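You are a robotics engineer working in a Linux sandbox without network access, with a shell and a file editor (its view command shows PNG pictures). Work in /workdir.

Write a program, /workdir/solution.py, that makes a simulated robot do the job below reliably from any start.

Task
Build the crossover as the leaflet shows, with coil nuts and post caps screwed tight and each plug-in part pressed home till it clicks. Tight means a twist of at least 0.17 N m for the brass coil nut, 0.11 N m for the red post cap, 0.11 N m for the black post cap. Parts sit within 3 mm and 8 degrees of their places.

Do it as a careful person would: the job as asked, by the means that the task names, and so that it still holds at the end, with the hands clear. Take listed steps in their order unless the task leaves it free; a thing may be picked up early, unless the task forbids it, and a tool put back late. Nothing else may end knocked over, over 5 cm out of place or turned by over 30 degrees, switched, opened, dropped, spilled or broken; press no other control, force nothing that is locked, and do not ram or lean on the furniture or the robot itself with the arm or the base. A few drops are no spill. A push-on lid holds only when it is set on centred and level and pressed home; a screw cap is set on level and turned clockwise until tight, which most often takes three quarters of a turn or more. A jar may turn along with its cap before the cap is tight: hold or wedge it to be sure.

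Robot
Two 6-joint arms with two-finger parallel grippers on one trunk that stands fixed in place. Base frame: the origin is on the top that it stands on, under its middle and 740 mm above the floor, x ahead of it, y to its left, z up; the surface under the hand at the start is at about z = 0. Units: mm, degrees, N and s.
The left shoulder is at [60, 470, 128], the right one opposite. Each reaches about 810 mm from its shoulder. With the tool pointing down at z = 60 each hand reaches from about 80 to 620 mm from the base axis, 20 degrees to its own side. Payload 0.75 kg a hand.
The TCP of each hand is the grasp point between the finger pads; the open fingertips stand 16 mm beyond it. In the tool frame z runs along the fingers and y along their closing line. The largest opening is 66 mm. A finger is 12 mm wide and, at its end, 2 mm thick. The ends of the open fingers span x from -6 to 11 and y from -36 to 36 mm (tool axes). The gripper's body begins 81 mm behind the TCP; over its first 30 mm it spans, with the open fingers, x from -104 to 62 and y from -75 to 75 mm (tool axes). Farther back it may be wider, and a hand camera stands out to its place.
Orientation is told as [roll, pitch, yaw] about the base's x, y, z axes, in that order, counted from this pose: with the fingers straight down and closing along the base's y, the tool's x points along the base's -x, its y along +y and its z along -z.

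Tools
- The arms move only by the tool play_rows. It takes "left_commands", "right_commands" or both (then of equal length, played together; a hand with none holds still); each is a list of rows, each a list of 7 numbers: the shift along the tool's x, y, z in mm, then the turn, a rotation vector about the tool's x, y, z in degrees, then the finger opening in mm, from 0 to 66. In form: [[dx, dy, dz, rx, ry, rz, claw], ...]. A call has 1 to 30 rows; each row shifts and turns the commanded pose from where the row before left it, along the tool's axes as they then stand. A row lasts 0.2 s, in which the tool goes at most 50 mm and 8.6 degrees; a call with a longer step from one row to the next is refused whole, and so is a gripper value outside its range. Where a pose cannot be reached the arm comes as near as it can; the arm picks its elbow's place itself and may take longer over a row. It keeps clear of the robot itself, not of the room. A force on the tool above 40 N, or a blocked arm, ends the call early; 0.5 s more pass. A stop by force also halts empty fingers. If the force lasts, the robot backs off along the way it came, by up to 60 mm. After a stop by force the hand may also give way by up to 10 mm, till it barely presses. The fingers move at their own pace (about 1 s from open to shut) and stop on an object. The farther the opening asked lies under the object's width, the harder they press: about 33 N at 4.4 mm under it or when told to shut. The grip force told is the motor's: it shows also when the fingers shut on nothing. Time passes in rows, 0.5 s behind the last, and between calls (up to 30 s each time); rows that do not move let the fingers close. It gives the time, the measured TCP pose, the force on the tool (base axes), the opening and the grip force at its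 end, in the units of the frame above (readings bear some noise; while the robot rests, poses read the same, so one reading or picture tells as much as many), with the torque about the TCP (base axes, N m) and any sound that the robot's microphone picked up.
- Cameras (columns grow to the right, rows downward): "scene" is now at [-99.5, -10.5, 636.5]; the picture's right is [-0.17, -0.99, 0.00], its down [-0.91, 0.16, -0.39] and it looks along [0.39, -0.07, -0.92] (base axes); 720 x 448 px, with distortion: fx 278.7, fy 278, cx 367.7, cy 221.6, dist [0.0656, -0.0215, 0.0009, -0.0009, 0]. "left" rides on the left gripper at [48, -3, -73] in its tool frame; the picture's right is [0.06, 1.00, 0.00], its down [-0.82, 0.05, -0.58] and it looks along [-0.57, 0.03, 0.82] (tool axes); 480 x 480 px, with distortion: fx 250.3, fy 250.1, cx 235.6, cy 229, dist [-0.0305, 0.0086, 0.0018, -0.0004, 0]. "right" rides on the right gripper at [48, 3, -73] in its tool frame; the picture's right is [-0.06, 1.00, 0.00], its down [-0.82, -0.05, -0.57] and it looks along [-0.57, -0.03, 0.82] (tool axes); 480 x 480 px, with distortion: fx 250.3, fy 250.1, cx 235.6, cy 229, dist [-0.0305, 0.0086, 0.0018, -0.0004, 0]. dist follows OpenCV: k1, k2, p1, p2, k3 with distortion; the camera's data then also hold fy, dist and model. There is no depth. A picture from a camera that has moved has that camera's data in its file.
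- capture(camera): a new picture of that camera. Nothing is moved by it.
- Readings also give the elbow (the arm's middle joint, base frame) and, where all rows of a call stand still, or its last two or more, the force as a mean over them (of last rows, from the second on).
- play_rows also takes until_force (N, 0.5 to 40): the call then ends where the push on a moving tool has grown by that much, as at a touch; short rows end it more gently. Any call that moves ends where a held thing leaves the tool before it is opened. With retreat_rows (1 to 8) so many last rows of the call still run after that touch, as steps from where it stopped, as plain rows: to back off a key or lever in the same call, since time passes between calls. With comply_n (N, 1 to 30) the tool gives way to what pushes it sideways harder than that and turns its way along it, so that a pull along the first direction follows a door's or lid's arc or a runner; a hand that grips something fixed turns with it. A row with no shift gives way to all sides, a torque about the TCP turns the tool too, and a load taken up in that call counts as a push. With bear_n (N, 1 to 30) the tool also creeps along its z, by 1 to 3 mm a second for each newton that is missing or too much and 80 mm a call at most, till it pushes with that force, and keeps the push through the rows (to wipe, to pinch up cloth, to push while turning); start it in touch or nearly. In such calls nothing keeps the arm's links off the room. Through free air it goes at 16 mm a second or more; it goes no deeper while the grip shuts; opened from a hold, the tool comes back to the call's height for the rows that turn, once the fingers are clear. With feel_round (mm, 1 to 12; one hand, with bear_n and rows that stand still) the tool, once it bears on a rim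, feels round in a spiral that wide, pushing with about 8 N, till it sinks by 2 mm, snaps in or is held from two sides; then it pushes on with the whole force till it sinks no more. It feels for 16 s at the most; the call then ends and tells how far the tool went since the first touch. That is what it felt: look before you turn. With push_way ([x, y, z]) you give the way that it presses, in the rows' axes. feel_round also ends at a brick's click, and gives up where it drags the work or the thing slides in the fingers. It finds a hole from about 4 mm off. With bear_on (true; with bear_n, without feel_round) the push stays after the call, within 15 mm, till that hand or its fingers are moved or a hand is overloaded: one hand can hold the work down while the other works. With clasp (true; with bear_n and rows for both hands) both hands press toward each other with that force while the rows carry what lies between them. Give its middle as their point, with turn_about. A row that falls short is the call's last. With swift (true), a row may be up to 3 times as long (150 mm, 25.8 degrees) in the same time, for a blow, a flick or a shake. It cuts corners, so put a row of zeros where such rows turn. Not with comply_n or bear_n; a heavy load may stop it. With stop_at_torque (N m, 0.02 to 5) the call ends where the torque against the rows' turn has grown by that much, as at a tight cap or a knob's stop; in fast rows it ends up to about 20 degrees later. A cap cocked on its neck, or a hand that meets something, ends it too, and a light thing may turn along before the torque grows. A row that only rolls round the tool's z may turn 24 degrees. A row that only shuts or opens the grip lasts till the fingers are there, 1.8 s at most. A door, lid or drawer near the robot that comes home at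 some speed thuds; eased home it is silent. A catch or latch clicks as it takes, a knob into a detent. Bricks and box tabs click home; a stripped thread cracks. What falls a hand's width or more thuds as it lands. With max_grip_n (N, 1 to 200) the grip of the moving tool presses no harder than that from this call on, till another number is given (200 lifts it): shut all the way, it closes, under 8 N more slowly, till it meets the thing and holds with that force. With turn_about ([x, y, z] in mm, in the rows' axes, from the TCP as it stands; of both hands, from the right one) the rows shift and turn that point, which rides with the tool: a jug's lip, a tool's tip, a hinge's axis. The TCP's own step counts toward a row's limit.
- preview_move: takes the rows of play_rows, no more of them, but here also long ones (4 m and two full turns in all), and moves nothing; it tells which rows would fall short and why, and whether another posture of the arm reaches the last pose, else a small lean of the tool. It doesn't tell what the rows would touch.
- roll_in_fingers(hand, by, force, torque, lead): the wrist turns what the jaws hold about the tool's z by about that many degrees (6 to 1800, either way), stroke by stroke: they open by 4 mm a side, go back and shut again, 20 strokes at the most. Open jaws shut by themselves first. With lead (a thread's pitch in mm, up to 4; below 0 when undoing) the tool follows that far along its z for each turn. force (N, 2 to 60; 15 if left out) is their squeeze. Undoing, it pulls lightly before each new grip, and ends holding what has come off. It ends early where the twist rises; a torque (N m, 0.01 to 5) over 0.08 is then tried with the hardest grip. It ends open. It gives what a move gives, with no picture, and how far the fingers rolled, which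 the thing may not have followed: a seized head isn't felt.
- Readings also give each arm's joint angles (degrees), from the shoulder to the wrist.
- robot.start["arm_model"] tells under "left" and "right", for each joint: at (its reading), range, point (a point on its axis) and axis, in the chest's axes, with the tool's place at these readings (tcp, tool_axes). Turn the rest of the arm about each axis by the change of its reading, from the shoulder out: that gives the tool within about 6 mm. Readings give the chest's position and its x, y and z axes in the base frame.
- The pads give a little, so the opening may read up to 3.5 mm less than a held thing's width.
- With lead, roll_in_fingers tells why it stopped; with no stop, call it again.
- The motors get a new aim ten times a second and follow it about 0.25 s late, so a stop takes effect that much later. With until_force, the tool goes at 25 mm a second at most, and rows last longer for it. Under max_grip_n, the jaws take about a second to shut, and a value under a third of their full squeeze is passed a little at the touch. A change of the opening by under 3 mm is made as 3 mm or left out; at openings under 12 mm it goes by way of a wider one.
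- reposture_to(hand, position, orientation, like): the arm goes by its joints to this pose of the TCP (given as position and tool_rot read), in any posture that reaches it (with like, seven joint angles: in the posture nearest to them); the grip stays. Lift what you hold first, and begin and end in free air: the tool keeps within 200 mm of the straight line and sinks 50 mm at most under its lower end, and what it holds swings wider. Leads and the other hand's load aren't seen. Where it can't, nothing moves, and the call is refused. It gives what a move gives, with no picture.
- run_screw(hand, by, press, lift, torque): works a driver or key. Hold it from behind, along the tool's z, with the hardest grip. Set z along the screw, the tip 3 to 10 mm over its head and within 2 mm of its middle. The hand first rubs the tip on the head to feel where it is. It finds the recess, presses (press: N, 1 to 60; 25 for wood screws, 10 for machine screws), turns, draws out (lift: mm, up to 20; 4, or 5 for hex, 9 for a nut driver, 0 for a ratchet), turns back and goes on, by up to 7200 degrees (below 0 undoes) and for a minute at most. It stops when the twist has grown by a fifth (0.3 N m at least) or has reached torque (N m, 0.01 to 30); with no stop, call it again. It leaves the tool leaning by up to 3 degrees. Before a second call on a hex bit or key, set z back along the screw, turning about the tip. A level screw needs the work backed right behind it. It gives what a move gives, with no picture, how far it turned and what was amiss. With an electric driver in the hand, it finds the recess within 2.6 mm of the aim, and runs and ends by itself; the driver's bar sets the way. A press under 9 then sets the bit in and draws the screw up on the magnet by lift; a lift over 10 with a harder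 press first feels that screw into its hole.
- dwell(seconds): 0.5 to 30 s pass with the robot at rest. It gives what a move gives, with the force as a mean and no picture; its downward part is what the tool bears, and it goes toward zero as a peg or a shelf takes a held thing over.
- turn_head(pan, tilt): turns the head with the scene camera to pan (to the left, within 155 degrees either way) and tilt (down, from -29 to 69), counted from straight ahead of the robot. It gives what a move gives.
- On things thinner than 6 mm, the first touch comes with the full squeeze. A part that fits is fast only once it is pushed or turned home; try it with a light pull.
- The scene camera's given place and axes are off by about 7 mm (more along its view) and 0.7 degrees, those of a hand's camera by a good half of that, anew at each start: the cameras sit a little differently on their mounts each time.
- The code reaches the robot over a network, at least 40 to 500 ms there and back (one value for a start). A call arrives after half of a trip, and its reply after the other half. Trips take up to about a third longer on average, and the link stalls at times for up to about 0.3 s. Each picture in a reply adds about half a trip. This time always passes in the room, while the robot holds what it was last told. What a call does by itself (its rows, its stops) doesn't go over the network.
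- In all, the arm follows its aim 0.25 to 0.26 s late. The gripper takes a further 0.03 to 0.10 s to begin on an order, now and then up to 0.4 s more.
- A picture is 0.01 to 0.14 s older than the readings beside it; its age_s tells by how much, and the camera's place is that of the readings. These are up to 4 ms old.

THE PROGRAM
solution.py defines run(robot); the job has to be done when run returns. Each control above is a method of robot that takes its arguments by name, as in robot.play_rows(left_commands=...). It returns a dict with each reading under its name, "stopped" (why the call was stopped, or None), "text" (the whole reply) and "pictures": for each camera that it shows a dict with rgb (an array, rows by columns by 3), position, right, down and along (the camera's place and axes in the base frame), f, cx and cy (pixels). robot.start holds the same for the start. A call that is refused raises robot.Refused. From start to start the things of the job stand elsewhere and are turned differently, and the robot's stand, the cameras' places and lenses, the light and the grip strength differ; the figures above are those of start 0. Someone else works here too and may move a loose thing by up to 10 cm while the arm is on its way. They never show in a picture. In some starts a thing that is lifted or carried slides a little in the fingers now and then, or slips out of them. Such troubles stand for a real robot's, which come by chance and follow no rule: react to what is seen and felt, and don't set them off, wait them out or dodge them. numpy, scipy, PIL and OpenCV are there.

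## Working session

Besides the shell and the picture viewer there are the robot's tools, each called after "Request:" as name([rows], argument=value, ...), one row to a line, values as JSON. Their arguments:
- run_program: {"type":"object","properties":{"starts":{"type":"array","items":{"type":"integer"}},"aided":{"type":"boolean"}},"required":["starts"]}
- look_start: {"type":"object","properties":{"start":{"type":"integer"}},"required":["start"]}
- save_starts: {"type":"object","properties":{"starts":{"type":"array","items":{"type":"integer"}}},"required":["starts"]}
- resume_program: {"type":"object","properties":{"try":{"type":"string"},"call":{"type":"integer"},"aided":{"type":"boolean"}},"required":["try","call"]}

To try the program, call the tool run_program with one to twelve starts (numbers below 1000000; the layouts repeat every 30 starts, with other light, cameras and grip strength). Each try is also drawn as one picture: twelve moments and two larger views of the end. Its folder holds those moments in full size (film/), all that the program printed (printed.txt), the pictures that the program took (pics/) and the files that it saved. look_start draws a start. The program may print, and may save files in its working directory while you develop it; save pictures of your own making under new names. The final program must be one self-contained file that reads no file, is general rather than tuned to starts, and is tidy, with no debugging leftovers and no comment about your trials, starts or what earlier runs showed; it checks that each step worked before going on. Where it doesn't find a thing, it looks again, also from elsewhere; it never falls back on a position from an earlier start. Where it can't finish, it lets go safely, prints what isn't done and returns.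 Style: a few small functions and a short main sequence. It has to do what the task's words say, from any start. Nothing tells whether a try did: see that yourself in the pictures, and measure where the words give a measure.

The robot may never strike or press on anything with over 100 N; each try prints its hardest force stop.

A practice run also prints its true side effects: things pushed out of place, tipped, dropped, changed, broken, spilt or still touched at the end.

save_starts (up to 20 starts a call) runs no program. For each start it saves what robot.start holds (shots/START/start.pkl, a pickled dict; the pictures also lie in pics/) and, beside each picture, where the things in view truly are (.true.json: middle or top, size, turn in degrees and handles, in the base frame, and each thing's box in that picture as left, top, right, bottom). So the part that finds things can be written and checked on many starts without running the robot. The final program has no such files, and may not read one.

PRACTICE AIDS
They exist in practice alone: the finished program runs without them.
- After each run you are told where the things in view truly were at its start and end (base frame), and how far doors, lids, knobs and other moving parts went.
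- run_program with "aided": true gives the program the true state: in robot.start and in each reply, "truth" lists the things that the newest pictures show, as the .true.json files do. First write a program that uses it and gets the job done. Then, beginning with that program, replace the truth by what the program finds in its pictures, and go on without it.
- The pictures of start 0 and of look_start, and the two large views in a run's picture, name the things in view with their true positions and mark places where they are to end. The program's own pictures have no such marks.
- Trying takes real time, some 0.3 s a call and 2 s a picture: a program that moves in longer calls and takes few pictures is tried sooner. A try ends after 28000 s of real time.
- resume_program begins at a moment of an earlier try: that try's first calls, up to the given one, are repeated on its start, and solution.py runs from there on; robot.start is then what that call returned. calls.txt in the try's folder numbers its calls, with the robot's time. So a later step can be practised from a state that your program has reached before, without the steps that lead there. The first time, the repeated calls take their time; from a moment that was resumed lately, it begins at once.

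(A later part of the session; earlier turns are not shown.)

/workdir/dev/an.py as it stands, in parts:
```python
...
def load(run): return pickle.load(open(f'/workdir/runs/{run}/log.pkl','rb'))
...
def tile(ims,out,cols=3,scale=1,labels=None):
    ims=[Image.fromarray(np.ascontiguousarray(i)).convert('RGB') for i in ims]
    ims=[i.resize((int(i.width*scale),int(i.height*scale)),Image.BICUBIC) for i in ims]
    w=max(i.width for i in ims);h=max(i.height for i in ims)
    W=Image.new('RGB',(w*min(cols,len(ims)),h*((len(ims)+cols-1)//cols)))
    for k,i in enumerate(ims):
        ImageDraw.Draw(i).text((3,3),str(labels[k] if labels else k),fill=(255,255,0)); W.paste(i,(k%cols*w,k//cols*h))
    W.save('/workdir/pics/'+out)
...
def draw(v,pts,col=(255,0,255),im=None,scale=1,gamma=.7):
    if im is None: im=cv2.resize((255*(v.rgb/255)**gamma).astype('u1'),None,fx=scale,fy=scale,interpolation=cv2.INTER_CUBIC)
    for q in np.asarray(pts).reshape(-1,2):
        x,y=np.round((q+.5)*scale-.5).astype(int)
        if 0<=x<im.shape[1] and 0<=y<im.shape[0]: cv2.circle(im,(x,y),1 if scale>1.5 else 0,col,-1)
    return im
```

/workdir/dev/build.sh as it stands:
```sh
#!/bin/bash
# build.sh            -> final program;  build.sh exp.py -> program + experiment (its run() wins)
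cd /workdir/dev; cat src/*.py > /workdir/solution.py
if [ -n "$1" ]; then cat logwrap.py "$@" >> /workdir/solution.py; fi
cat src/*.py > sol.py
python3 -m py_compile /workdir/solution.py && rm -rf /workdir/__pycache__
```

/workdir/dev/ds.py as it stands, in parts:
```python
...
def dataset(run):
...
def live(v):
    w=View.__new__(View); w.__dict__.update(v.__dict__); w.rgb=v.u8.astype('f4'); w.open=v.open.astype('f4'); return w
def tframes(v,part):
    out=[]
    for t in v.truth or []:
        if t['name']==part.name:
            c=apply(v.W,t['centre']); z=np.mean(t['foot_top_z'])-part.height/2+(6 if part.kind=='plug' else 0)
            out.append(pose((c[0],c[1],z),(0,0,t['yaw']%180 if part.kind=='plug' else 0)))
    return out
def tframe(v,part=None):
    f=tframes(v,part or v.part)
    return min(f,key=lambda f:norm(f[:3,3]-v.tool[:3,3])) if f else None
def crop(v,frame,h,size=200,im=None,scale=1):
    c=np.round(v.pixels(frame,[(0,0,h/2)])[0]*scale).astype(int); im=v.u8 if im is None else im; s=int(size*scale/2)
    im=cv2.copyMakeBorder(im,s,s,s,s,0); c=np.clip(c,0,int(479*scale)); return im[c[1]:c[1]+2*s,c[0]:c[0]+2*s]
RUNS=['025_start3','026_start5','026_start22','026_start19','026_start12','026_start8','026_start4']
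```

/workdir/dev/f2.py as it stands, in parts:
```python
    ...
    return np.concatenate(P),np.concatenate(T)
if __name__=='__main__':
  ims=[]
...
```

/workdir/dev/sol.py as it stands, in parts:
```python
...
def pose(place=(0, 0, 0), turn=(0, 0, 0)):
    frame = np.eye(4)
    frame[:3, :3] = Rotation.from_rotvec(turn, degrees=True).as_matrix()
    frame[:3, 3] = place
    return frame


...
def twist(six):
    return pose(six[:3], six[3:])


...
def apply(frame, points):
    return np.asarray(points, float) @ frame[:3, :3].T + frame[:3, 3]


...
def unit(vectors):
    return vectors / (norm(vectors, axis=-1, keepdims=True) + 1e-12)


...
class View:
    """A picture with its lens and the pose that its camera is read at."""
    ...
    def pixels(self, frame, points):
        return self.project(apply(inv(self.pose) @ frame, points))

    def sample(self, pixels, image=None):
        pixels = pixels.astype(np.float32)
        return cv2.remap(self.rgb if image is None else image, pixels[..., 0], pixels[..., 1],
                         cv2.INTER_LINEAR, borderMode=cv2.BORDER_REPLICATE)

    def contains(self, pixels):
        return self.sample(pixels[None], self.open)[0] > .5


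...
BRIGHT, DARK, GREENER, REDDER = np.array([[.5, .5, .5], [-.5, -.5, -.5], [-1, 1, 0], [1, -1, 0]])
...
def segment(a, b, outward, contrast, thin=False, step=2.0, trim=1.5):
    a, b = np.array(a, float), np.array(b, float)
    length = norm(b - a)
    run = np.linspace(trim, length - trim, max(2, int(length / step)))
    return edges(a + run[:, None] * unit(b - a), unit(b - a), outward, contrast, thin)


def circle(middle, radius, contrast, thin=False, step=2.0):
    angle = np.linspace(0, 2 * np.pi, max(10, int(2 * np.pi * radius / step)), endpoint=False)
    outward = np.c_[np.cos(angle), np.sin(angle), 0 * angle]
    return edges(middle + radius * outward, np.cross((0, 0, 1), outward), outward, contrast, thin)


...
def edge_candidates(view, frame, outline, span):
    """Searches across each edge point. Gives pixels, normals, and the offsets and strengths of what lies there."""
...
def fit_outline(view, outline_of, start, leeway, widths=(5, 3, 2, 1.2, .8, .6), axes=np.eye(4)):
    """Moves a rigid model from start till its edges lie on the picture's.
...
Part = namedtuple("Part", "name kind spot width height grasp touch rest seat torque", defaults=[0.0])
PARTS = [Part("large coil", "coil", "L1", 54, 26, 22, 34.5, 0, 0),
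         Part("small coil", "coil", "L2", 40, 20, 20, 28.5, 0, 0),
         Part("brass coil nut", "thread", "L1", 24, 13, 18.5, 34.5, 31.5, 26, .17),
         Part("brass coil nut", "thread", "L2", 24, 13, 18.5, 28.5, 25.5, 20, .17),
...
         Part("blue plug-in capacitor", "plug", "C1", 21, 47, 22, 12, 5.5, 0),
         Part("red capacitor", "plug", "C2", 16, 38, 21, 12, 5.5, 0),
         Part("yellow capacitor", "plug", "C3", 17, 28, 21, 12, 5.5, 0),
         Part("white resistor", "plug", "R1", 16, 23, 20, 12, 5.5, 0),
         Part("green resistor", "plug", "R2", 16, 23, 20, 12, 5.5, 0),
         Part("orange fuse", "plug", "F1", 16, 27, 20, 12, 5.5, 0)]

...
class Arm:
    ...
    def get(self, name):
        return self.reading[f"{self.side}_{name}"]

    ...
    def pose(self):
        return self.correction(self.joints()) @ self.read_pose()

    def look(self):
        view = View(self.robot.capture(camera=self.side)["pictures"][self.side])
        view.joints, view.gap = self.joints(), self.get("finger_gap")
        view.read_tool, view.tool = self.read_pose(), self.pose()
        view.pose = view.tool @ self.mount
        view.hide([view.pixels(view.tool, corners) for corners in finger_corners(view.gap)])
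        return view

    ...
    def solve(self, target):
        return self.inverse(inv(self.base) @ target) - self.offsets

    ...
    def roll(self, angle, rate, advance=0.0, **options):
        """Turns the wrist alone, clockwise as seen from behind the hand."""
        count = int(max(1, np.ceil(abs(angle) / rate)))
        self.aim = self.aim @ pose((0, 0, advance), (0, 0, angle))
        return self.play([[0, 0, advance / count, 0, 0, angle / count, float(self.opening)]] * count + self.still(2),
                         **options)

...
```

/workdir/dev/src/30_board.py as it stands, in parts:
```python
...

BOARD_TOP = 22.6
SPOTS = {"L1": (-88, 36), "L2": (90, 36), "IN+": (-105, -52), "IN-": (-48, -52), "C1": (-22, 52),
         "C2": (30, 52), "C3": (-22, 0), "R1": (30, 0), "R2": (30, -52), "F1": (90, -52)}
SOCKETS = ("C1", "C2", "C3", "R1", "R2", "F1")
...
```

View /workdir/pics/t1.png

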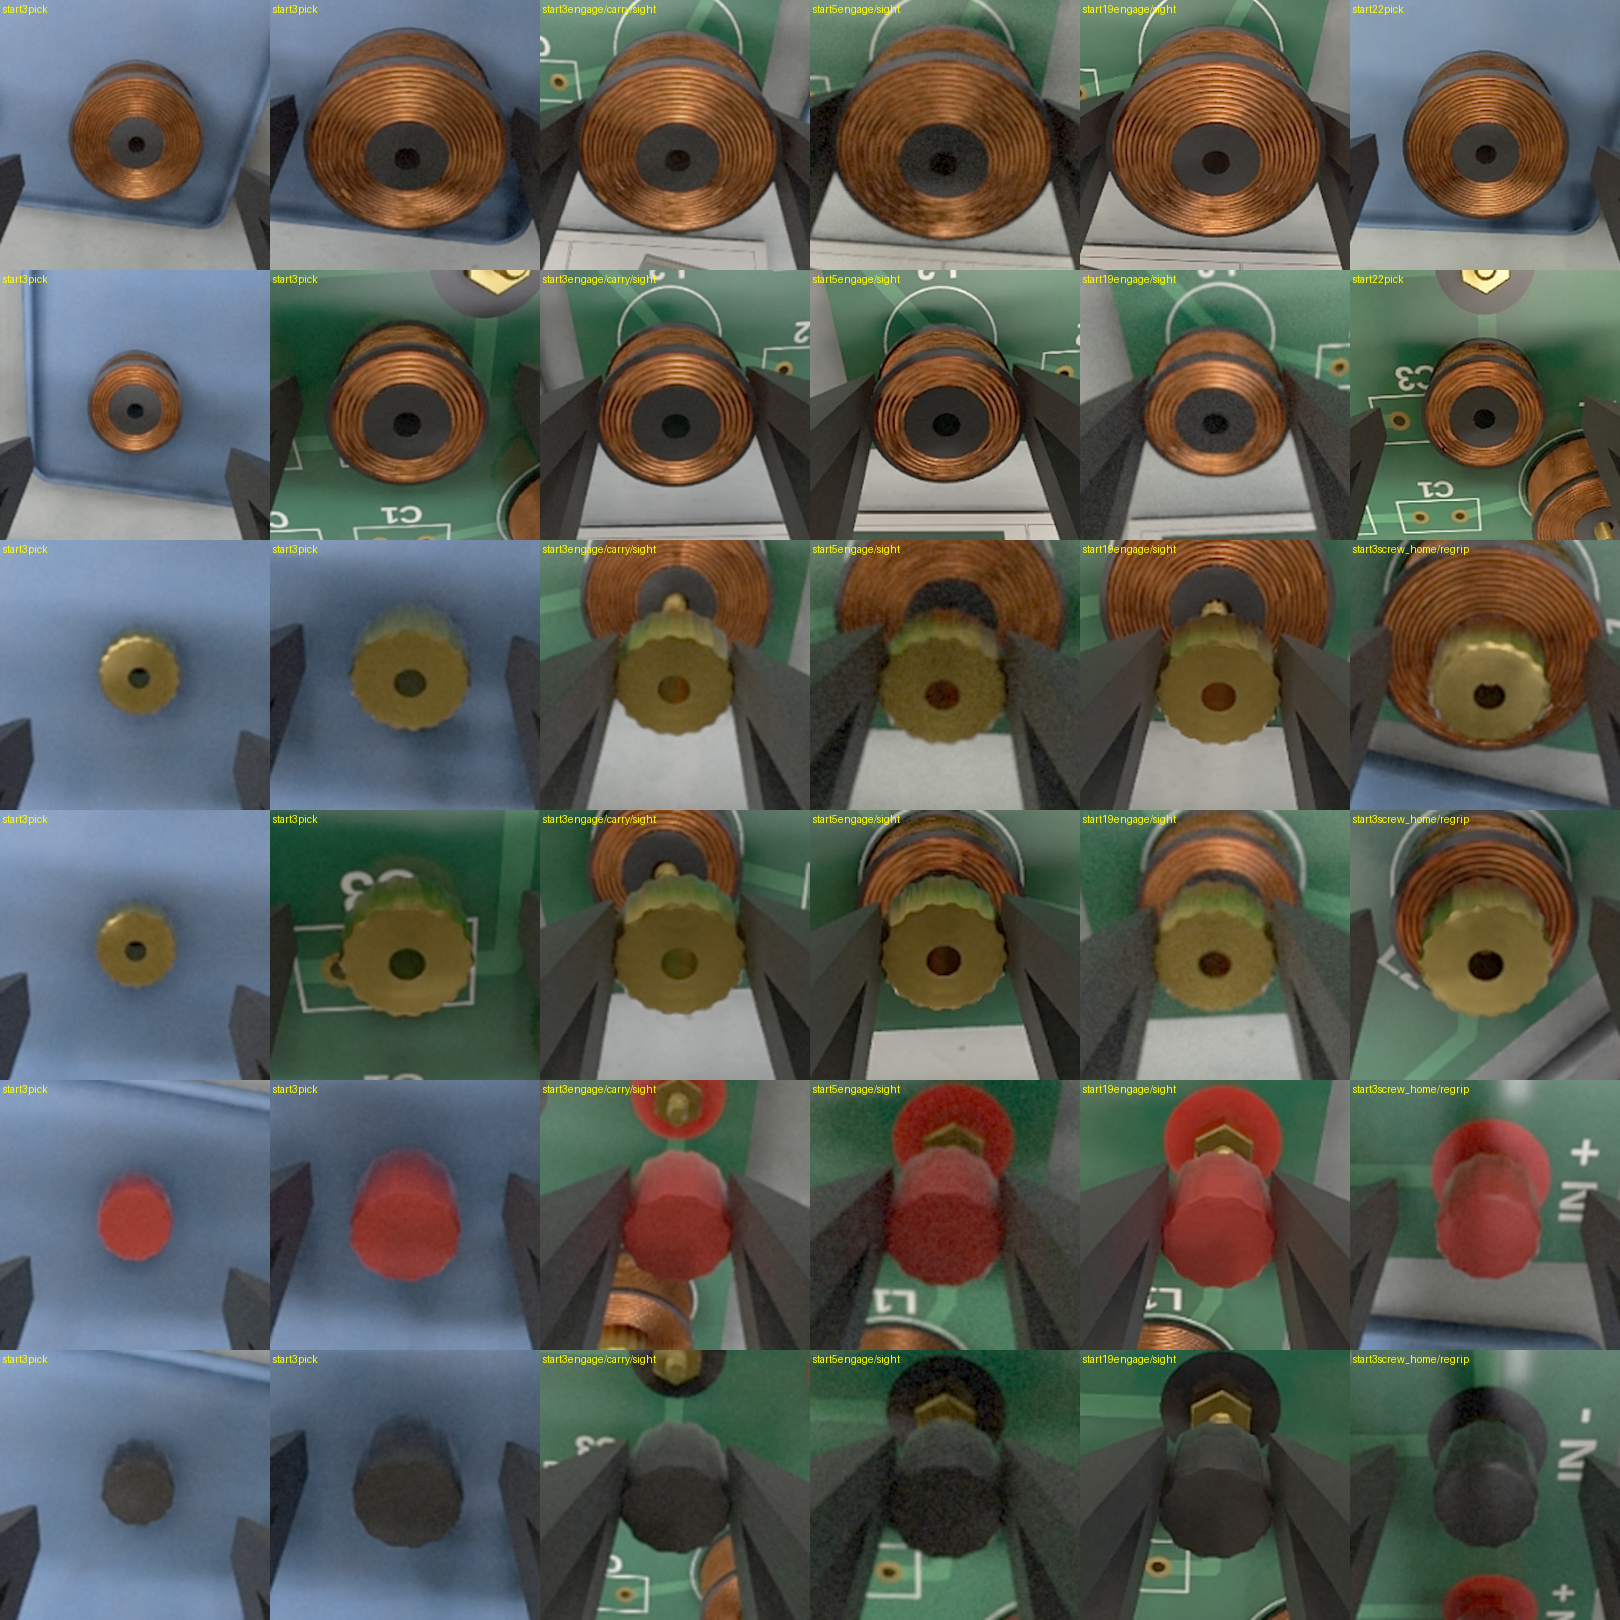

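```bash
cd /workdir/dev; cat > cache.py <<'E'
# shrink logs: keep compact datasets as pickles of dicts
from ds import *
import os
for r in RUNS:
    V=dataset(r)
    for v in V: del v.rgb; v.part=tuple(v.part) if v.part else None
    pickle.dump([v.__dict__ for v in V],open(f'/workdir/dev/data_{r}.pkl','wb'))
E
python3 cache.py; cat >> ds.py <<'E'
def cached(run):
    out=[]
    for d in pickle.load(open(f'/workdir/dev/data_{run}.pkl','rb')):
        v=View.__new__(View); v.__dict__.update(d); v.part=[p for p in PARTS if p.name==v.part[0] and p.spot==v.part[2]][0] if v.part else None; out.append(v)
    return out
def good(v):
    return not ((v.run=='026_start4' and v.n>340) or (v.run=='026_start8' and v.n>79 and v.part.spot in('L2','C1','C3')))
E
cat > k1.py <<'E'
from ds import *
def box(l,w,z0,z1): return np.array([(x*l/2,y*w/2,z) for x in(-1,1) for y in(-1,1) for z in(z0,z1)],float)
A=np.linspace(0,2*np.pi,24,endpoint=False)
def drum(r,z0,z1): return np.vstack([np.c_[r*np.cos(A),r*np.sin(A),0*A+z] for z in(z0,z1)])
def roller(r,l,z): return drum(r,-l/2,l/2)[:,::-1]+(0,0,z)
def silhouette(view,frame,solid,contrast):
    px=view.pixels(frame,solid).astype('f4'); ring=cv2.convexHull(px,returnPoints=False)[:,0]
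    pieces=[segment(a,b,unit((a+b)/2-solid.mean(0)),contrast,step=1.5,trim=min(1,norm(b-a)/4)) for a,b in zip(solid[ring],np.roll(solid[ring],1,0))]
    return np.vstack(pieces),px[ring]
def plug_outline(view,frame,body,tint,foot):
    o,hull=silhouette(view,frame,body,tint); b,_=silhouette(view,frame,foot,DARK)
    keep=[cv2.pointPolygonTest(hull,tuple(p),True)<-1.5 for p in view.pixels(frame,b[:,:3])]
    return np.vstack([o,b[keep]])
T=dict(red=(1,-1,0),yellow=(0,1,-1),orange=(1,-.3,-.7),blue=(-1,0,1),green=(-1,1,0),white=(0,0,1),copper=(1,0,-.7),brass=(.6,.6,-.9),black=(0,-.6,-.7))
T={k:np.array(v,float) for k,v in T.items()}
M={'large coil':([25.3,10.5,26],lambda v,f,p:np.vstack([circle((0,0,p[2]),p[0],T['copper']),circle((0,0,p[2]),p[1],-T['copper'],step=1)])),
'small coil':([18.3,10.5,20],lambda v,f,p:np.vstack([circle((0,0,p[2]),p[0],T['copper']),circle((0,0,p[2]),p[1],-T['copper'],step=1)])),
'brass coil nut':([12.2,3.1,13],lambda v,f,p:np.vstack([circle((0,0,p[2]),p[0],T['brass'],step=1),circle((0,0,p[2]),p[1],DARK,step=.7)])),
'red post cap':([10.7,20],lambda v,f,p:circle((0,0,p[1]),p[0],T['red'],step=1)),
'black post cap':([10.7,20],lambda v,f,p:circle((0,0,p[1]),p[0],T['black'],step=1)),
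'blue plug-in capacitor':([34,16,10,10.5,12,46,8.5,47],lambda v,f,p:np.vstack([plug_outline(v,f,drum(*p[3:6]),T['blue'],box(p[0],p[1],0,p[2])),circle((0,0,p[7]),p[6],-T['blue'],step=1)])),
'red capacitor':([34,16,10,29,14,12,38],lambda v,f,p:plug_outline(v,f,box(*p[3:]),T['red'],box(p[0],p[1],0,p[2]))),
'yellow capacitor':([34,16,10,8.5,26,19.5],lambda v,f,p:plug_outline(v,f,roller(*p[3:]),T['yellow'],box(p[0],p[1],0,p[2]))),
'white resistor':([34,16,10,31,11,12,23],lambda v,f,p:plug_outline(v,f,box(*p[3:]),T['white'],box(p[0],p[1],0,p[2]))),
'green resistor':([34,16,10,5.5,26,17.5],lambda v,f,p:plug_outline(v,f,roller(*p[3:]),T['green'],box(p[0],p[1],0,p[2]))),
'orange fuse':([34,16,10,22,8.5,22,27],lambda v,f,p:plug_outline(v,f,box(*p[3:]),T['orange'],box(p[0],p[1],0,p[2])))}
if __name__=='__main__':
  import sys
  V=[v for r in RUNS for v in cached(r) if v.part and v.tag in('pick','search') and good(v)]
  ims=[]
  for name,(p,fn) in M.items():
    p=np.array(p,float); S=[]
    for v in V:
        if v.part.name!=name or tframe(v) is None: continue
        f=tframe(v)
        if norm(f[:2,3]-v.tool[:2,3])>(20 if v.tag=='pick' else 150): continue
        f[2,3]=19 if v.part.kind=='plug' else (5 if f[2,3]<15 else 22.2); S.append([v,f])
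    S=S[::max(1,len(S)//24)]
    for it in range(5):
        H=np.zeros((len(p),)*2); g=np.zeros(len(p)); sh=[]
        for s in S:
            v=live(s[0]); lee=(3,3,.5,.3,.3,3 if v.part.kind=='plug' else .01)
            fit=fit_outline(v,lambda f:fn(v,f,p),s[1],lee,(4,2.5,1.5,1)); sh.append(fit.share); f=fit.frame
            o=fn(v,f,p); o=o[v.contains(v.pixels(f,o[:,:3]))]
            if len(o)<8: continue
            wd=[3,2,1.5,1.2,1][it]
            at,n,off,st=edge_candidates(v,f,o,6); w=st*np.exp(-.5*(off/wd)**2); tot=w.sum(1); found=(w*off).sum(1)/(tot+1e-9); tr=tot/(tot+.15)
            J=[]
            for e in np.eye(len(p)):
                o2=fn(v,f,p+.2*e); q=v.pixels(f,o2[:,:3]); d=norm(q[None]-at[:,None],axis=2)+50*(abs(o2[None,:,9:12]-o[:,None,9:12]).sum(2)>.01); k=d.argmin(1); J.append(np.clip(((q[k]-at)*n).sum(1)/.2,-5,5)*(d.min(1)<2))
            P=[((v.pixels(f@twist(.01*e),o[:,:3])-at)*n).sum(1)/.01 for e in np.eye(6)]
            J=np.array(J+P); Hh=(J*tr)@J.T; gg=(J*tr)@found; m=len(p); Hh[m:,m:]+=np.diag(8/np.square(lee))
            X=Hh[:m,m:]@inv(Hh[m:,m:]); H+=Hh[:m,:m]-X@Hh[m:,:m]; g+=gg[:m]-X@gg[m:]
            if it==4 and s in S[2:7:2]+S[-2:-1]: ims.append(crop(v,f,v.part.height,150,draw(v,at,scale=1.5),1.5))
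        p=p+np.linalg.solve(H+20*np.eye(len(p)),g)
    print(name,len(S),p,'sd',1/np.sqrt(np.diag(H)+1e-6),'share %.2f %.2f'%(np.mean(sh),np.min(sh)),flush=True)
  tile(ims,'t1.png',8)
E
sed -i 's/if it==4 and s in S\[2:7:2\]+S\[-2:-1\]:/if it==4 and any(s is t for t in S[2:7:2]+S[-2:-1]):/' k1.py; time python3 k1.py
```

```text
large coil 28 [25.76 11.02 24.72] sd [0.02 0.01 0.06] share 0.85 0.83
small coil 27 [18.7  10.94 19.07] sd [0.02 0.01 0.07] share 0.86 0.84
brass coil nut 26 [11.88  3.23 13.1 ] sd [0.01 0.02 0.11] share 0.84 0.77
red post cap 28 [11.12 18.58] sd [0.01 0.12] share 0.75 0.67
black post cap 28 [11.1  17.79] sd [0.01 0.12] share 0.75 0.62
blue plug-in capacitor 24 [33.33 15.4  11.22 10.22 10.56 47.1   8.17 47.48] sd [0.08 0.04 0.24 0.01 0.09 0.04 0.02 0.04] share 0.84 0.81
red capacitor 28 [33.58 15.27 11.17 29.83 14.39 10.13 38.42] sd [0.08 0.05 0.67 0.05 0.02 0.12 0.06] share 0.83 0.79
yellow capacitor 20 [33.59 15.3  11.35  8.04 27.13 19.8 ] sd [0.09 0.05 0.45 0.02 0.05 0.07] share 0.84 0.81
white resistor 24 [33.5  15.69 11.61 32.9  11.18 10.66 23.19] sd [0.08 0.03 0.18 0.06 0.03 0.12 0.07] share 0.85 0.83
green resistor 24 [32.93 15.65 11.62  5.96 27.21 17.01] sd [0.07 0.03 0.16 0.01 0.04 0.07] share 0.84 0.82
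orange fuse 24 [33.42 15.63 11.32 25.19  9.14 22.04 27.83] sd [0.08 0.03 0.13 0.07 0.03 0.14 0.08] share 0.82 0.77
real	0m28.941s
user	0m28.742s
sys	0m0.400s
```

View /workdir/pics/t1.png

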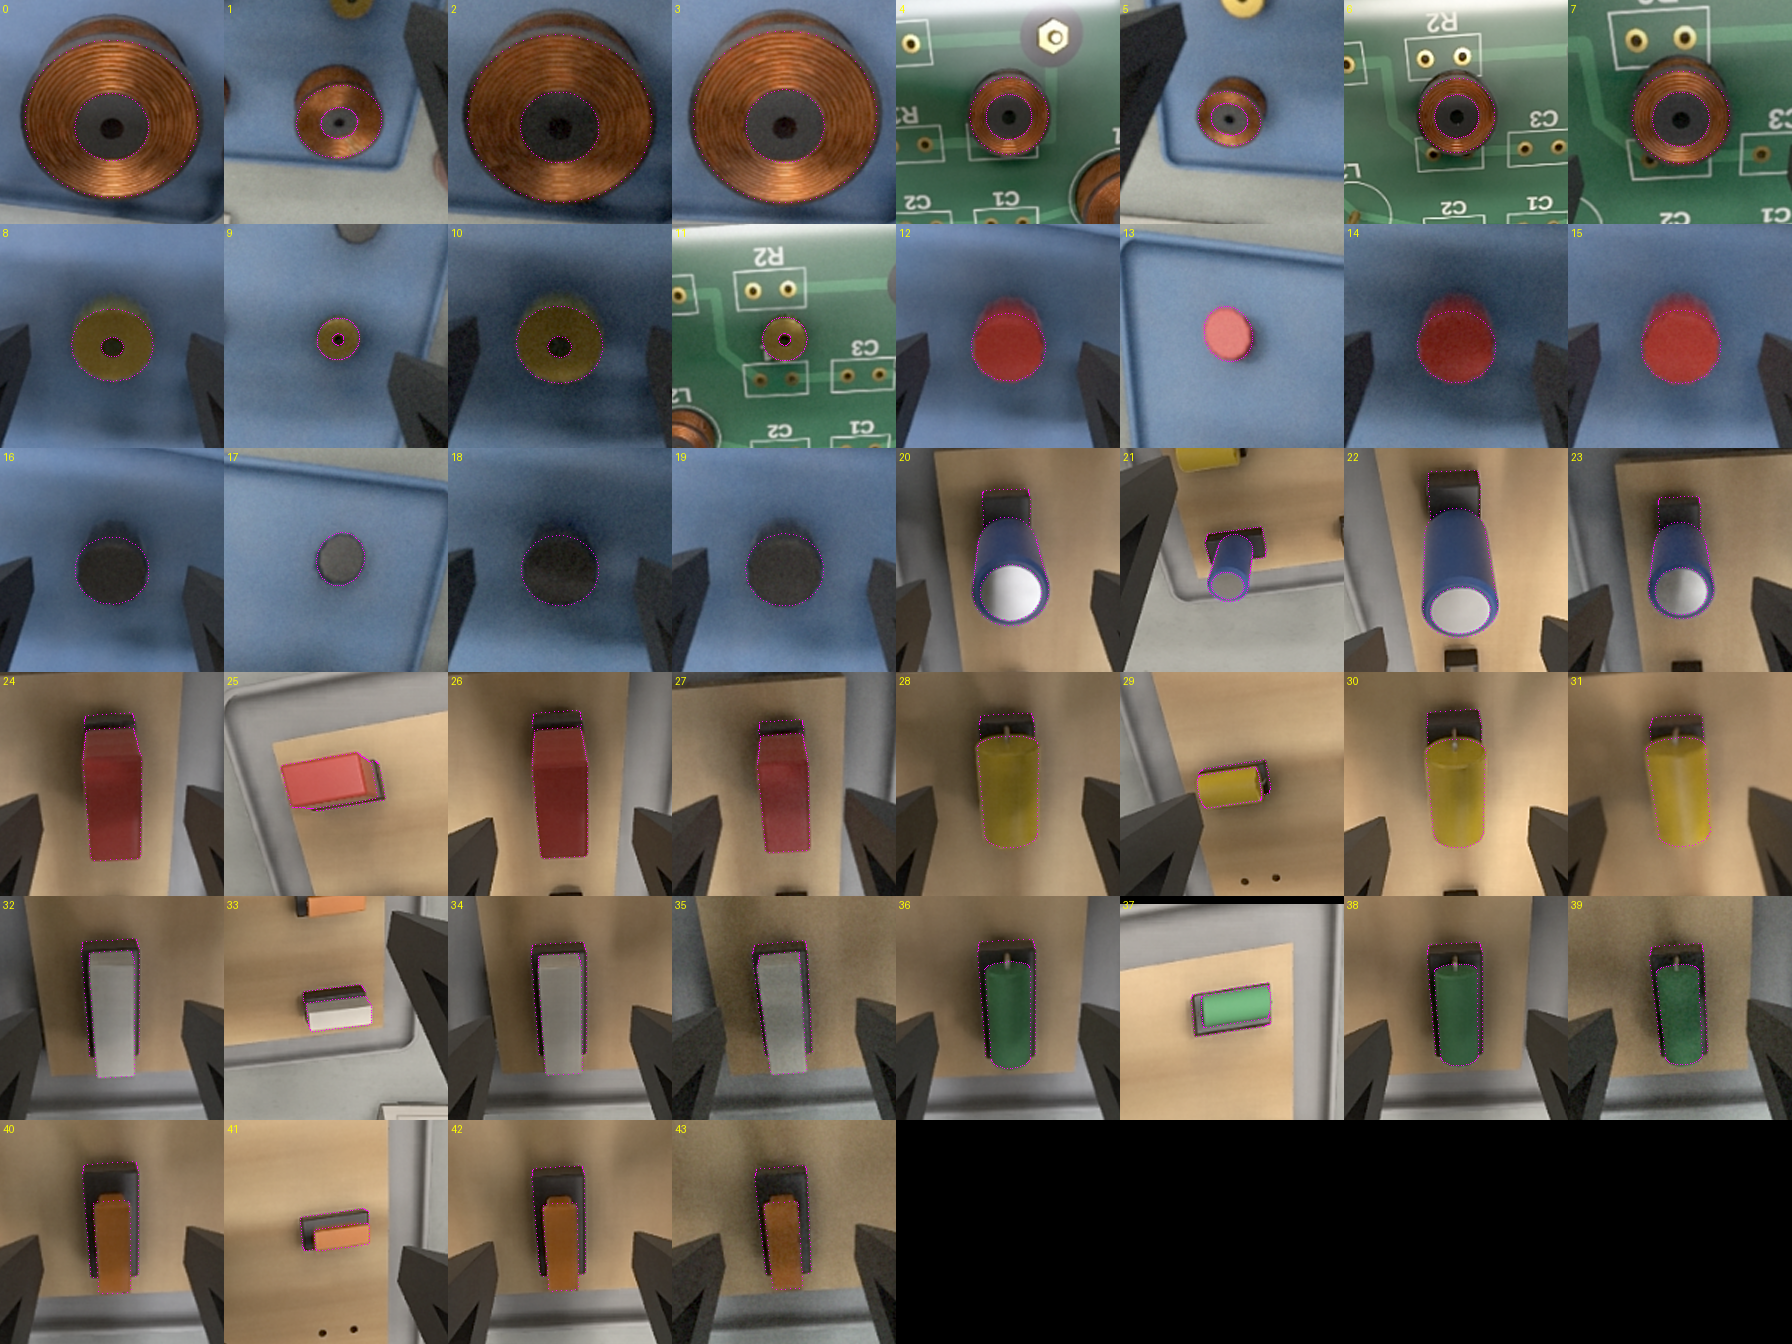

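```bash
cd /workdir/dev; cat > k2.py <<'E'
from ds import *
from k1 import *
V=[v for r in RUNS for v in cached(r) if v.part and v.tag in('pick','search') and good(v)]
def chroma(rgb):
    l=np.log(rgb+12.); return np.stack([l[...,0]-l[...,1],l[...,2]-l[...,1],l.mean(-1)],-1)
S={}
for v in V:
    if v.tag=='pick' and v.tool[2,3]<60: continue
    w=live(v)
    for part in {p.name:p for p in PARTS}.values():
        for f in tframes(v,part):
            if f[2,3]>24 or norm(f[:2,3]-v.tool[:2,3])>130: continue
            r={'large coil':(14,22),'small coil':(13,16),'brass coil nut':(6,9),'blue plug-in capacitor':(6,7)}.get(part.name,(1,2.5))
            h=part.height*(1 if part.kind!='plug' else .95)
            pts=np.vstack([circle((0,0,h),a,DARK)[:,:3] for a in r])
            if 'blue' in part.name: pts=np.c_[np.zeros((10,2)),np.linspace(14,24,10)]
            px=w.pixels(f,pts)
            if not w.contains(px).all(): continue
            S.setdefault(part.name,[]).append(chroma(np.median(w.sample(px[None])[0],0)))
            if 'fuse' in part.name or 'red post' in part.name:
                px=w.pixels(f,circle((0,0,0),30,DARK)[:,:3]); S.setdefault('bg '+part.name,[]).append(chroma(np.median(w.sample(px[None])[0],0)))
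for k,s in S.items():
    s=np.array(s); print('%-24s'%k,len(s),'R-G',np.percentile(s[:,0],[0,5,50,95,100]),'B-G',np.percentile(s[:,1],[0,5,50,95,100]),'L',np.percentile(s[:,2],[0,50,100]))
E
python3 k2.py
```

```text
large coil               17 R-G [0.55 0.57 0.64 0.68 0.68] B-G [-0.76 -0.75 -0.66 -0.57 -0.54] L [3.7  3.85 4.09]
small coil               55 R-G [0.33 0.39 0.65 0.74 0.76] B-G [-0.88 -0.79 -0.63 -0.51 -0.46] L [3.69 4.03 4.28]
brass coil nut           86 R-G [-0.    0.04  0.23  0.29  0.32] B-G [-1.   -0.9  -0.78 -0.58 -0.  ] L [3.68 4.68 5.59]
red post cap             47 R-G [0.68 0.68 0.77 1.26 1.27] B-G [-0.25 -0.2  -0.08  0.03  0.04] L [3.74 4.93 5.09]
bg red post cap          47 R-G [-0.31 -0.3  -0.22 -0.18 -0.18] B-G [0.19 0.19 0.24 0.31 0.32] L [4.25 4.9  5.04]
black post cap           66 R-G [-0.08 -0.07  0.02  0.05  0.06] B-G [-0.1  -0.08 -0.03  0.06  0.06] L [3.54 4.3  4.7 ]
blue plug-in capacitor   17 R-G [-0.29 -0.28 -0.25 -0.19 -0.17] B-G [0.34 0.37 0.46 0.49 0.53] L [3.86 4.01 4.11]
red capacitor            27 R-G [0.73 0.76 0.93 1.09 1.15] B-G [-0.27 -0.23 -0.1  -0.03 -0.02] L [3.63 4.45 4.79]
yellow capacitor         54 R-G [0.13 0.17 0.21 0.25 0.26] B-G [-1.26 -1.22 -1.   -0.72 -0.7 ] L [3.9  4.76 5.15]
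white resistor           48 R-G [-0.01  0.01  0.04  0.07  0.07] B-G [-0.16 -0.14 -0.08 -0.04 -0.04] L [4.43 5.35 5.51]
green resistor           59 R-G [-0.65 -0.64 -0.58 -0.55 -0.51] B-G [-0.56 -0.52 -0.45 -0.4  -0.4 ] L [3.76 4.72 4.87]
orange fuse              82 R-G [0.45 0.5  0.59 0.65 0.67] B-G [-0.95 -0.9  -0.7  -0.45 -0.4 ] L [3.82 4.74 4.96]
bg orange fuse           82 R-G [0.15 0.16 0.22 0.28 0.36] B-G [-0.55 -0.42 -0.34 -0.27 -0.24] L [4.45 4.88 5.15]
```

```bash
cd /workdir/dev; cat > src/35_parts.py <<'E'
# ---------------------------------------------------------------- the parts (origin in the middle of the underside)

def brick(length, width, low, high):
    return np.array([(x * length / 2, y * width / 2, z) for x in (-1, 1) for y in (-1, 1) for z in (low, high)])


def drum(radius, low, high):
    return np.vstack([circle((0, 0, z), radius, DARK, step=radius / 4)[:, :3] for z in (low, high)])


def roller(radius, length, height):
    return drum(radius, -length / 2, length / 2)[:, ::-1] + (0, 0, height)


def rings(height, contrast, outer, inner=None):
    top = [circle((0, 0, height), outer, contrast, step=1)]
    return np.vstack(top + [circle((0, 0, height), inner, -np.array(contrast), step=1)] if inner else top)


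# colour: log(red / green), log(blue / green) and log brightness; contrast: the mix of channels that it is rich in.
Look = namedtuple("Look", "colour contrast rings body", defaults=[np.zeros((0, 13)), None])
COPPER, BRASS, RED, BLACK, BLUE = (1, 0, -.7), (.6, .8, -.7), (1, -1, 0), (0, -.6, -.7), (-1, 0, 1)
LOOKS = {
    "large coil": Look((.62, -.65, 4.2), COPPER, rings(25, COPPER, 25.8, 11)),
    "small coil": Look((.62, -.65, 4.2), COPPER, rings(19, COPPER, 18.7, 11)),
    "brass coil nut": Look((.2, -.72, 4.7), BRASS, rings(13, BRASS, 11.9, 3.2)),
    "red post cap": Look((.92, -.1, 4.6), RED, rings(18.5, RED, 11.1)),
    "black post cap": Look((0, -.03, 4.0), BLACK, rings(18.5, BLACK, 11.1)),
    "blue plug-in capacitor": Look((-.3, .5, 4.1), BLUE, rings(47.4, np.negative(BLUE), 8.2), drum(10.2, 10.6, 47)),
    "red capacitor": Look((.93, -.12, 4.4), RED, body=brick(29.8, 14.4, 10.2, 38.4)),
    "yellow capacitor": Look((.21, -1.0, 4.6), (0, 1, -1), body=roller(8.05, 27.1, 19.8)),
    "white resistor": Look((.03, -.08, 5.3), (0, 0, 1), body=brick(32.9, 11.2, 10.7, 23.2)),
    "green resistor": Look((-.58, -.45, 4.5), (-1, 1, 0), body=roller(6, 27.2, 17)),
    "orange fuse": Look((.58, -.7, 4.6), (1, -.3, -.7), body=brick(25.2, 9.1, 22, 27.8))}
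PLUG_BASE = brick(33.5, 15.5, 0, 11.3)

# grasp is the height of the TCP on the part. The others are heights over the board: the part meets its stud
# or sockets at touch, slides on freely to rest and is home at seat.
Part = namedtuple("Part", "name kind spot width height grasp touch rest seat torque", defaults=[0.0])
PARTS = [Part("large coil", "coil", "L1", 54, 26, 22, 34.5, 0, 0),
         Part("small coil", "coil", "L2", 40, 20, 20, 28.5, 0, 0),
         Part("brass coil nut", "thread", "L1", 24, 13, 18.5, 34.5, 31.5, 26, .17),
         Part("brass coil nut", "thread", "L2", 24, 13, 18.5, 28.5, 25.5, 20, .17),
         Part("red post cap", "thread", "IN+", 21.5, 20, 21, 19.5, 12, 8, .11),
         Part("black post cap", "thread", "IN-", 21.5, 20, 21, 19.5, 12, 8, .11),
         Part("blue plug-in capacitor", "plug", "C1", 21, 47, 22, 12, 5.5, 0),
         Part("red capacitor", "plug", "C2", 16, 38, 21, 12, 5.5, 0),
         Part("yellow capacitor", "plug", "C3", 17, 28, 21, 12, 5.5, 0),
         Part("white resistor", "plug", "R1", 16, 23, 20, 12, 5.5, 0),
         Part("green resistor", "plug", "R2", 16, 23, 20, 12, 5.5, 0),
         Part("orange fuse", "plug", "F1", 16, 27, 20, 12, 5.5, 0)]


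def silhouette(view, frame, solid, contrast):
    corners = solid[cv2.convexHull(np.float32(view.pixels(frame, solid)), returnPoints=False)[:, 0]]
    sides = [segment(a, b, unit((a + b) / 2 - solid.mean(0)), contrast, step=1.5, trim=min(1, norm(b - a) / 4))
             for a, b in zip(corners, np.roll(corners, 1, 0))]
    return np.vstack(sides), np.float32(view.pixels(frame, corners))


def part_outline(view, frame, look):
    if look.body is None:
        return look.rings
    body, cover = silhouette(view, frame, look.body, look.contrast)
    base, _ = silhouette(view, frame, PLUG_BASE, DARK)
    seen = [cv2.pointPolygonTest(cover, tuple(at), True) < -1.5 for at in view.pixels(frame, base[:, :3])]
    return np.vstack([look.rings, body, base[seen]])


def fit_part(view, part, start, leeway, widths=(6, 4, 2.5, 1.5, 1, .8)):
    leeway = np.multiply(leeway, (1, 1, 1, 1, 1, 1 if part.kind == "plug" else 1e-3))
    return fit_outline(view, lambda frame: part_outline(view, frame, LOOKS[part.name]), start, leeway, widths,
                       pose((0, 0, part.height / 2)))


def blobs(view, part, near, reach, floor):
    """Places on this floor, within reach of near, where a patch of the part's colour and size is seen."""
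    steps = np.arange(-reach - 40, reach + 41, 2.0)
    x, y = np.meshgrid(near[0] + steps, near[1] + steps)
    pixels = view.pixels(pose((0, 0, floor + .75 * part.height)), np.stack([x, y, 0 * x], -1))
    red, green, blue = np.moveaxis(np.log(view.sample(pixels, cv2.GaussianBlur(view.rgb, (0, 0), 1)) + 12), -1, 0)
    colour = np.stack([red - green, blue - green, (red + green + blue) / 3], -1)
    like = np.exp(-.5 * norm((colour - LOOKS[part.name].colour) / (.2, .2, .7), axis=-1) ** 2)
    like *= view.sample(pixels, view.open)
    score = cv2.GaussianBlur(like, (0, 0), part.width / 6) - cv2.GaussianBlur(like, (0, 0), part.width / 2.5)
    peaks = (score == cv2.dilate(score, np.ones((9, 9)))) & (score > .04) & (np.hypot(x - near[0], y - near[1]) < reach)
    return [(x[peaks][i], y[peaks][i], floor) for i in np.argsort(-score[peaks])[:5]]


def floor_at(board, part, place):
    """The height that the part would stand at there; None where a mounted part stands."""
    u, v, _ = apply(inv(board), place)
    if any(np.hypot(u - x, v - y) < 20 for name, (x, y) in SPOTS.items() if name not in SOCKETS):
        return None
    return BOARD_TOP if abs(u) < 130 and abs(v) < 85 else BLOCK_TOP if part.kind == "plug" else TRAY_FLOOR


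def spot_part(view, board, part, near, reach):
    """The frame of a loose part of this kind within reach of near, or None."""
    plug = part.kind == "plug"
    starts = [pose(place, (0, 0, yaw)) for floor in ([BLOCK_TOP] if plug else [TRAY_FLOOR, BOARD_TOP])
              for place in blobs(view, part, near, reach, floor) if floor_at(board, part, place) == floor
              for yaw in ((70, 90, 110) if plug else (0,))]
    fits = [fit_part(view, part, start, (6, 6, .7, .2, .2, 12)) for start in starts]
    best = max(fits, key=lambda fit: fit.count / (fit.count / (fit.share + 1e-9) + 5), default=None)
    return best


E
sed -i 's/^BOARD_TOP = 22.6/BOARD_TOP, BLOCK_TOP, TRAY_FLOOR = 22.6, 19.0, 5.0/' src/30_board.py; ./build.sh
cat > k3.py <<'E'
from ds import *
import time
V=[v for r in RUNS for v in cached(r) if v.part and v.tag in('pick','search') and good(v)]
R={}; t0=time.time(); n=0; bad=[]
for i,v in enumerate(V):
    if v.tag=='pick' and V[i-1].tag!='search': continue
    w=live(v); near=apply(v.tool,(0,0,0))
    for part in {p.name:p for p in PARTS}.values():
        if v.tag=='pick' and part.name!=v.part.name: continue
        if (part.kind=='plug')!=(v.part.kind=='plug'): continue
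        fit=spot_part(w,v.board,part,near,200 if v.tag=='search' else 20); n+=1
        T=[f for f in tframes(v,part) if f[2,3]<24 and floor_at(v.board,part,f[:3,3]) is not None and not(part.kind=='plug' and f[2,3]>21) and norm(f[:2,3]-near[:2])<(200 if v.tag=='search' else 20)]
        e=min([norm(f[:2,3]-fit.frame[:2,3]) for f in T],default=99) if fit else 99
        key=(part.name,v.tag,'hit' if e<4 else 'miss' if T else 'absent')
        R.setdefault(key,[]).append((fit.share if fit else 0,fit.count if fit else 0,e))
        if key[2]=='miss' or (key[2]=='absent' and fit and fit.share>.6): bad.append((w,part,fit,key))
print((time.time()-t0)/n)
for k in sorted(R):
    a=np.array(R[k]); print(k,len(a),'share',np.percentile(a[:,0],[0,50,90,100]),'count',np.percentile(a[:,1],[0,50,100]),'err',np.percentile(a[:,2],[50,100]) if k[2]=='hit' else '')
ims=[draw(w,w.pixels(fit.frame,part_outline(w,fit.frame,LOOKS[part.name])[:,:3]) if fit else []) for w,part,fit,key in bad[:16]]
if ims: tile(ims,'t1.png',4,.9,[str(b[3])+' %.2f'%(b[2].share if b[2] else 0) for b in bad]); print(len(bad))
E
time python3 k3.py
```

```text
0.052165369192759194
('black post cap', 'pick', 'hit') 7 share [0.69 0.72 0.77 0.77] count [47.39 49.6  53.37] err [0.71 1.62]
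('black post cap', 'search', 'absent') 12 share [0.26 0.51 0.63 0.7 ] count [17.79 25.72 48.44] err 
('black post cap', 'search', 'hit') 41 share [0.77 0.84 0.85 0.85] count [53.16 58.16 58.96] err [0.85 1.67]
('black post cap', 'search', 'miss') 1 share [0.6 0.6 0.6 0.6] count [41.64 41.64 41.64] err 
('blue plug-in capacitor', 'pick', 'hit') 6 share [0.82 0.84 0.85 0.85] count [151.01 155.18 156.73] err [0.7 2.1]
('blue plug-in capacitor', 'search', 'absent') 30 share [0. 0. 0. 0.] count [0. 0. 0.] err 
('blue plug-in capacitor', 'search', 'hit') 5 share [0.81 0.84 0.84 0.84] count [168.55 176.64 177.05] err [1.31 1.66]
('blue plug-in capacitor', 'search', 'miss') 1 share [0.62 0.62 0.62 0.62] count [47.49 47.49 47.49] err 
('brass coil nut', 'pick', 'hit') 19 share [0.68 0.83 0.85 0.86] count [63.73 78.21 80.43] err [0.76 2.  ]
('brass coil nut', 'search', 'absent') 18 share [0.   0.   0.37 0.4 ] count [ 0.    0.   37.17] err 
('brass coil nut', 'search', 'hit') 36 share [0.73 0.84 0.85 0.86] count [14.65 79.14 80.81] err [0.62 2.03]
('green resistor', 'pick', 'hit') 6 share [0.8  0.82 0.83 0.83] count [123.81 126.91 128.16] err [0.46 1.06]
('green resistor', 'search', 'absent') 6 share [0.   0.   0.38 0.45] count [ 0.   0.  60.6] err 
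('green resistor', 'search', 'hit') 30 share [0.84 0.85 0.86 0.86] count [117.24 132.83 134.73] err [0.6  1.66]
('large coil', 'pick', 'hit') 7 share [0.83 0.84 0.85 0.85] count [192.45 195.08 197.3 ] err [1.16 1.41]
('large coil', 'search', 'absent') 47 share [0.   0.34 0.5  0.66] count [ 0.   17.18 72.94] err 
('large coil', 'search', 'hit') 7 share [0.84 0.85 0.85 0.85] count [193.08 195.8  196.94] err [2.05 3.16]
('orange fuse', 'pick', 'hit') 6 share [0.74 0.8  0.83 0.83] count [87.62 96.08 99.49] err [0.65 1.17]
('orange fuse', 'search', 'hit') 36 share [0.71 0.82 0.85 0.85] count [73.5  82.2  86.23] err [0.67 2.05]
('red capacitor', 'pick', 'hit') 4 share [0.63 0.79 0.82 0.83] count [73.77 90.92 97.87] err [1.29 2.35]
('red capacitor', 'pick', 'miss') 3 share [0.46 0.49 0.55 0.56] count [53.53 57.02 65.4 ] err 
('red capacitor', 'search', 'absent') 23 share [0.   0.   0.25 0.27] count [ 0.    0.   36.64] err 
('red capacitor', 'search', 'hit') 13 share [0.79 0.83 0.85 0.85] count [ 93.32  98.23 110.35] err [0.73 1.87]
('red post cap', 'pick', 'hit') 7 share [0.66 0.68 0.74 0.76] count [45.3  47.15 52.7 ] err [0.45 0.76]
('red post cap', 'search', 'absent') 17 share [0.   0.   0.58 0.67] count [ 0.    0.   37.38] err 
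('red post cap', 'search', 'hit') 34 share [0.83 0.85 0.86 0.86] count [57.44 58.89 59.33] err [0.69 1.36]
('red post cap', 'search', 'miss') 3 share [0.47 0.62 0.63 0.64] count [16.21 24.16 32.4 ] err 
('small coil', 'pick', 'absent') 1 share [0. 0. 0. 0.] count [0. 0. 0.] err 
('small coil', 'pick', 'hit') 13 share [0.83 0.85 0.86 0.86] count [154.76 158.17 160.57] err [0.67 1.1 ]
('small coil', 'search', 'absent') 33 share [0.   0.37 0.57 0.63] count [ 0.   21.27 67.74] err 
('small coil', 'search', 'hit') 21 share [0.84 0.85 0.86 0.86] count [151.75 158.34 159.28] err [1.52 3.07]
('white resistor', 'pick', 'hit') 6 share [0.85 0.86 0.86 0.86] count [103.86 119.3  120.57] err [0.92 1.93]
('white resistor', 'search', 'absent') 12 share [0.3  0.36 0.59 0.62] count [17.8  35.69 53.08] err 
('white resistor', 'search', 'hit') 17 share [0.81 0.85 0.85 0.86] count [89.37 93.97 95.53] err [0.99 3.  ]
('white resistor', 'search', 'miss') 7 share [0.34 0.61 0.61 0.62] count [35.77 48.69 50.24] err 
('yellow capacitor', 'pick', 'hit') 5 share [0.81 0.82 0.84 0.84] count [91.77 94.51 95.26] err [0.58 1.24]
('yellow capacitor', 'search', 'absent') 18 share [0.   0.   0.13 0.48] count [ 0.   0.  64.8] err 
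('yellow capacitor', 'search', 'hit') 18 share [0.81 0.83 0.84 0.84] count [ 99.13 110.73 112.03] err [1.41 2.73]
26
real	0m32.197s
user	0m31.931s
sys	0m0.420s
```

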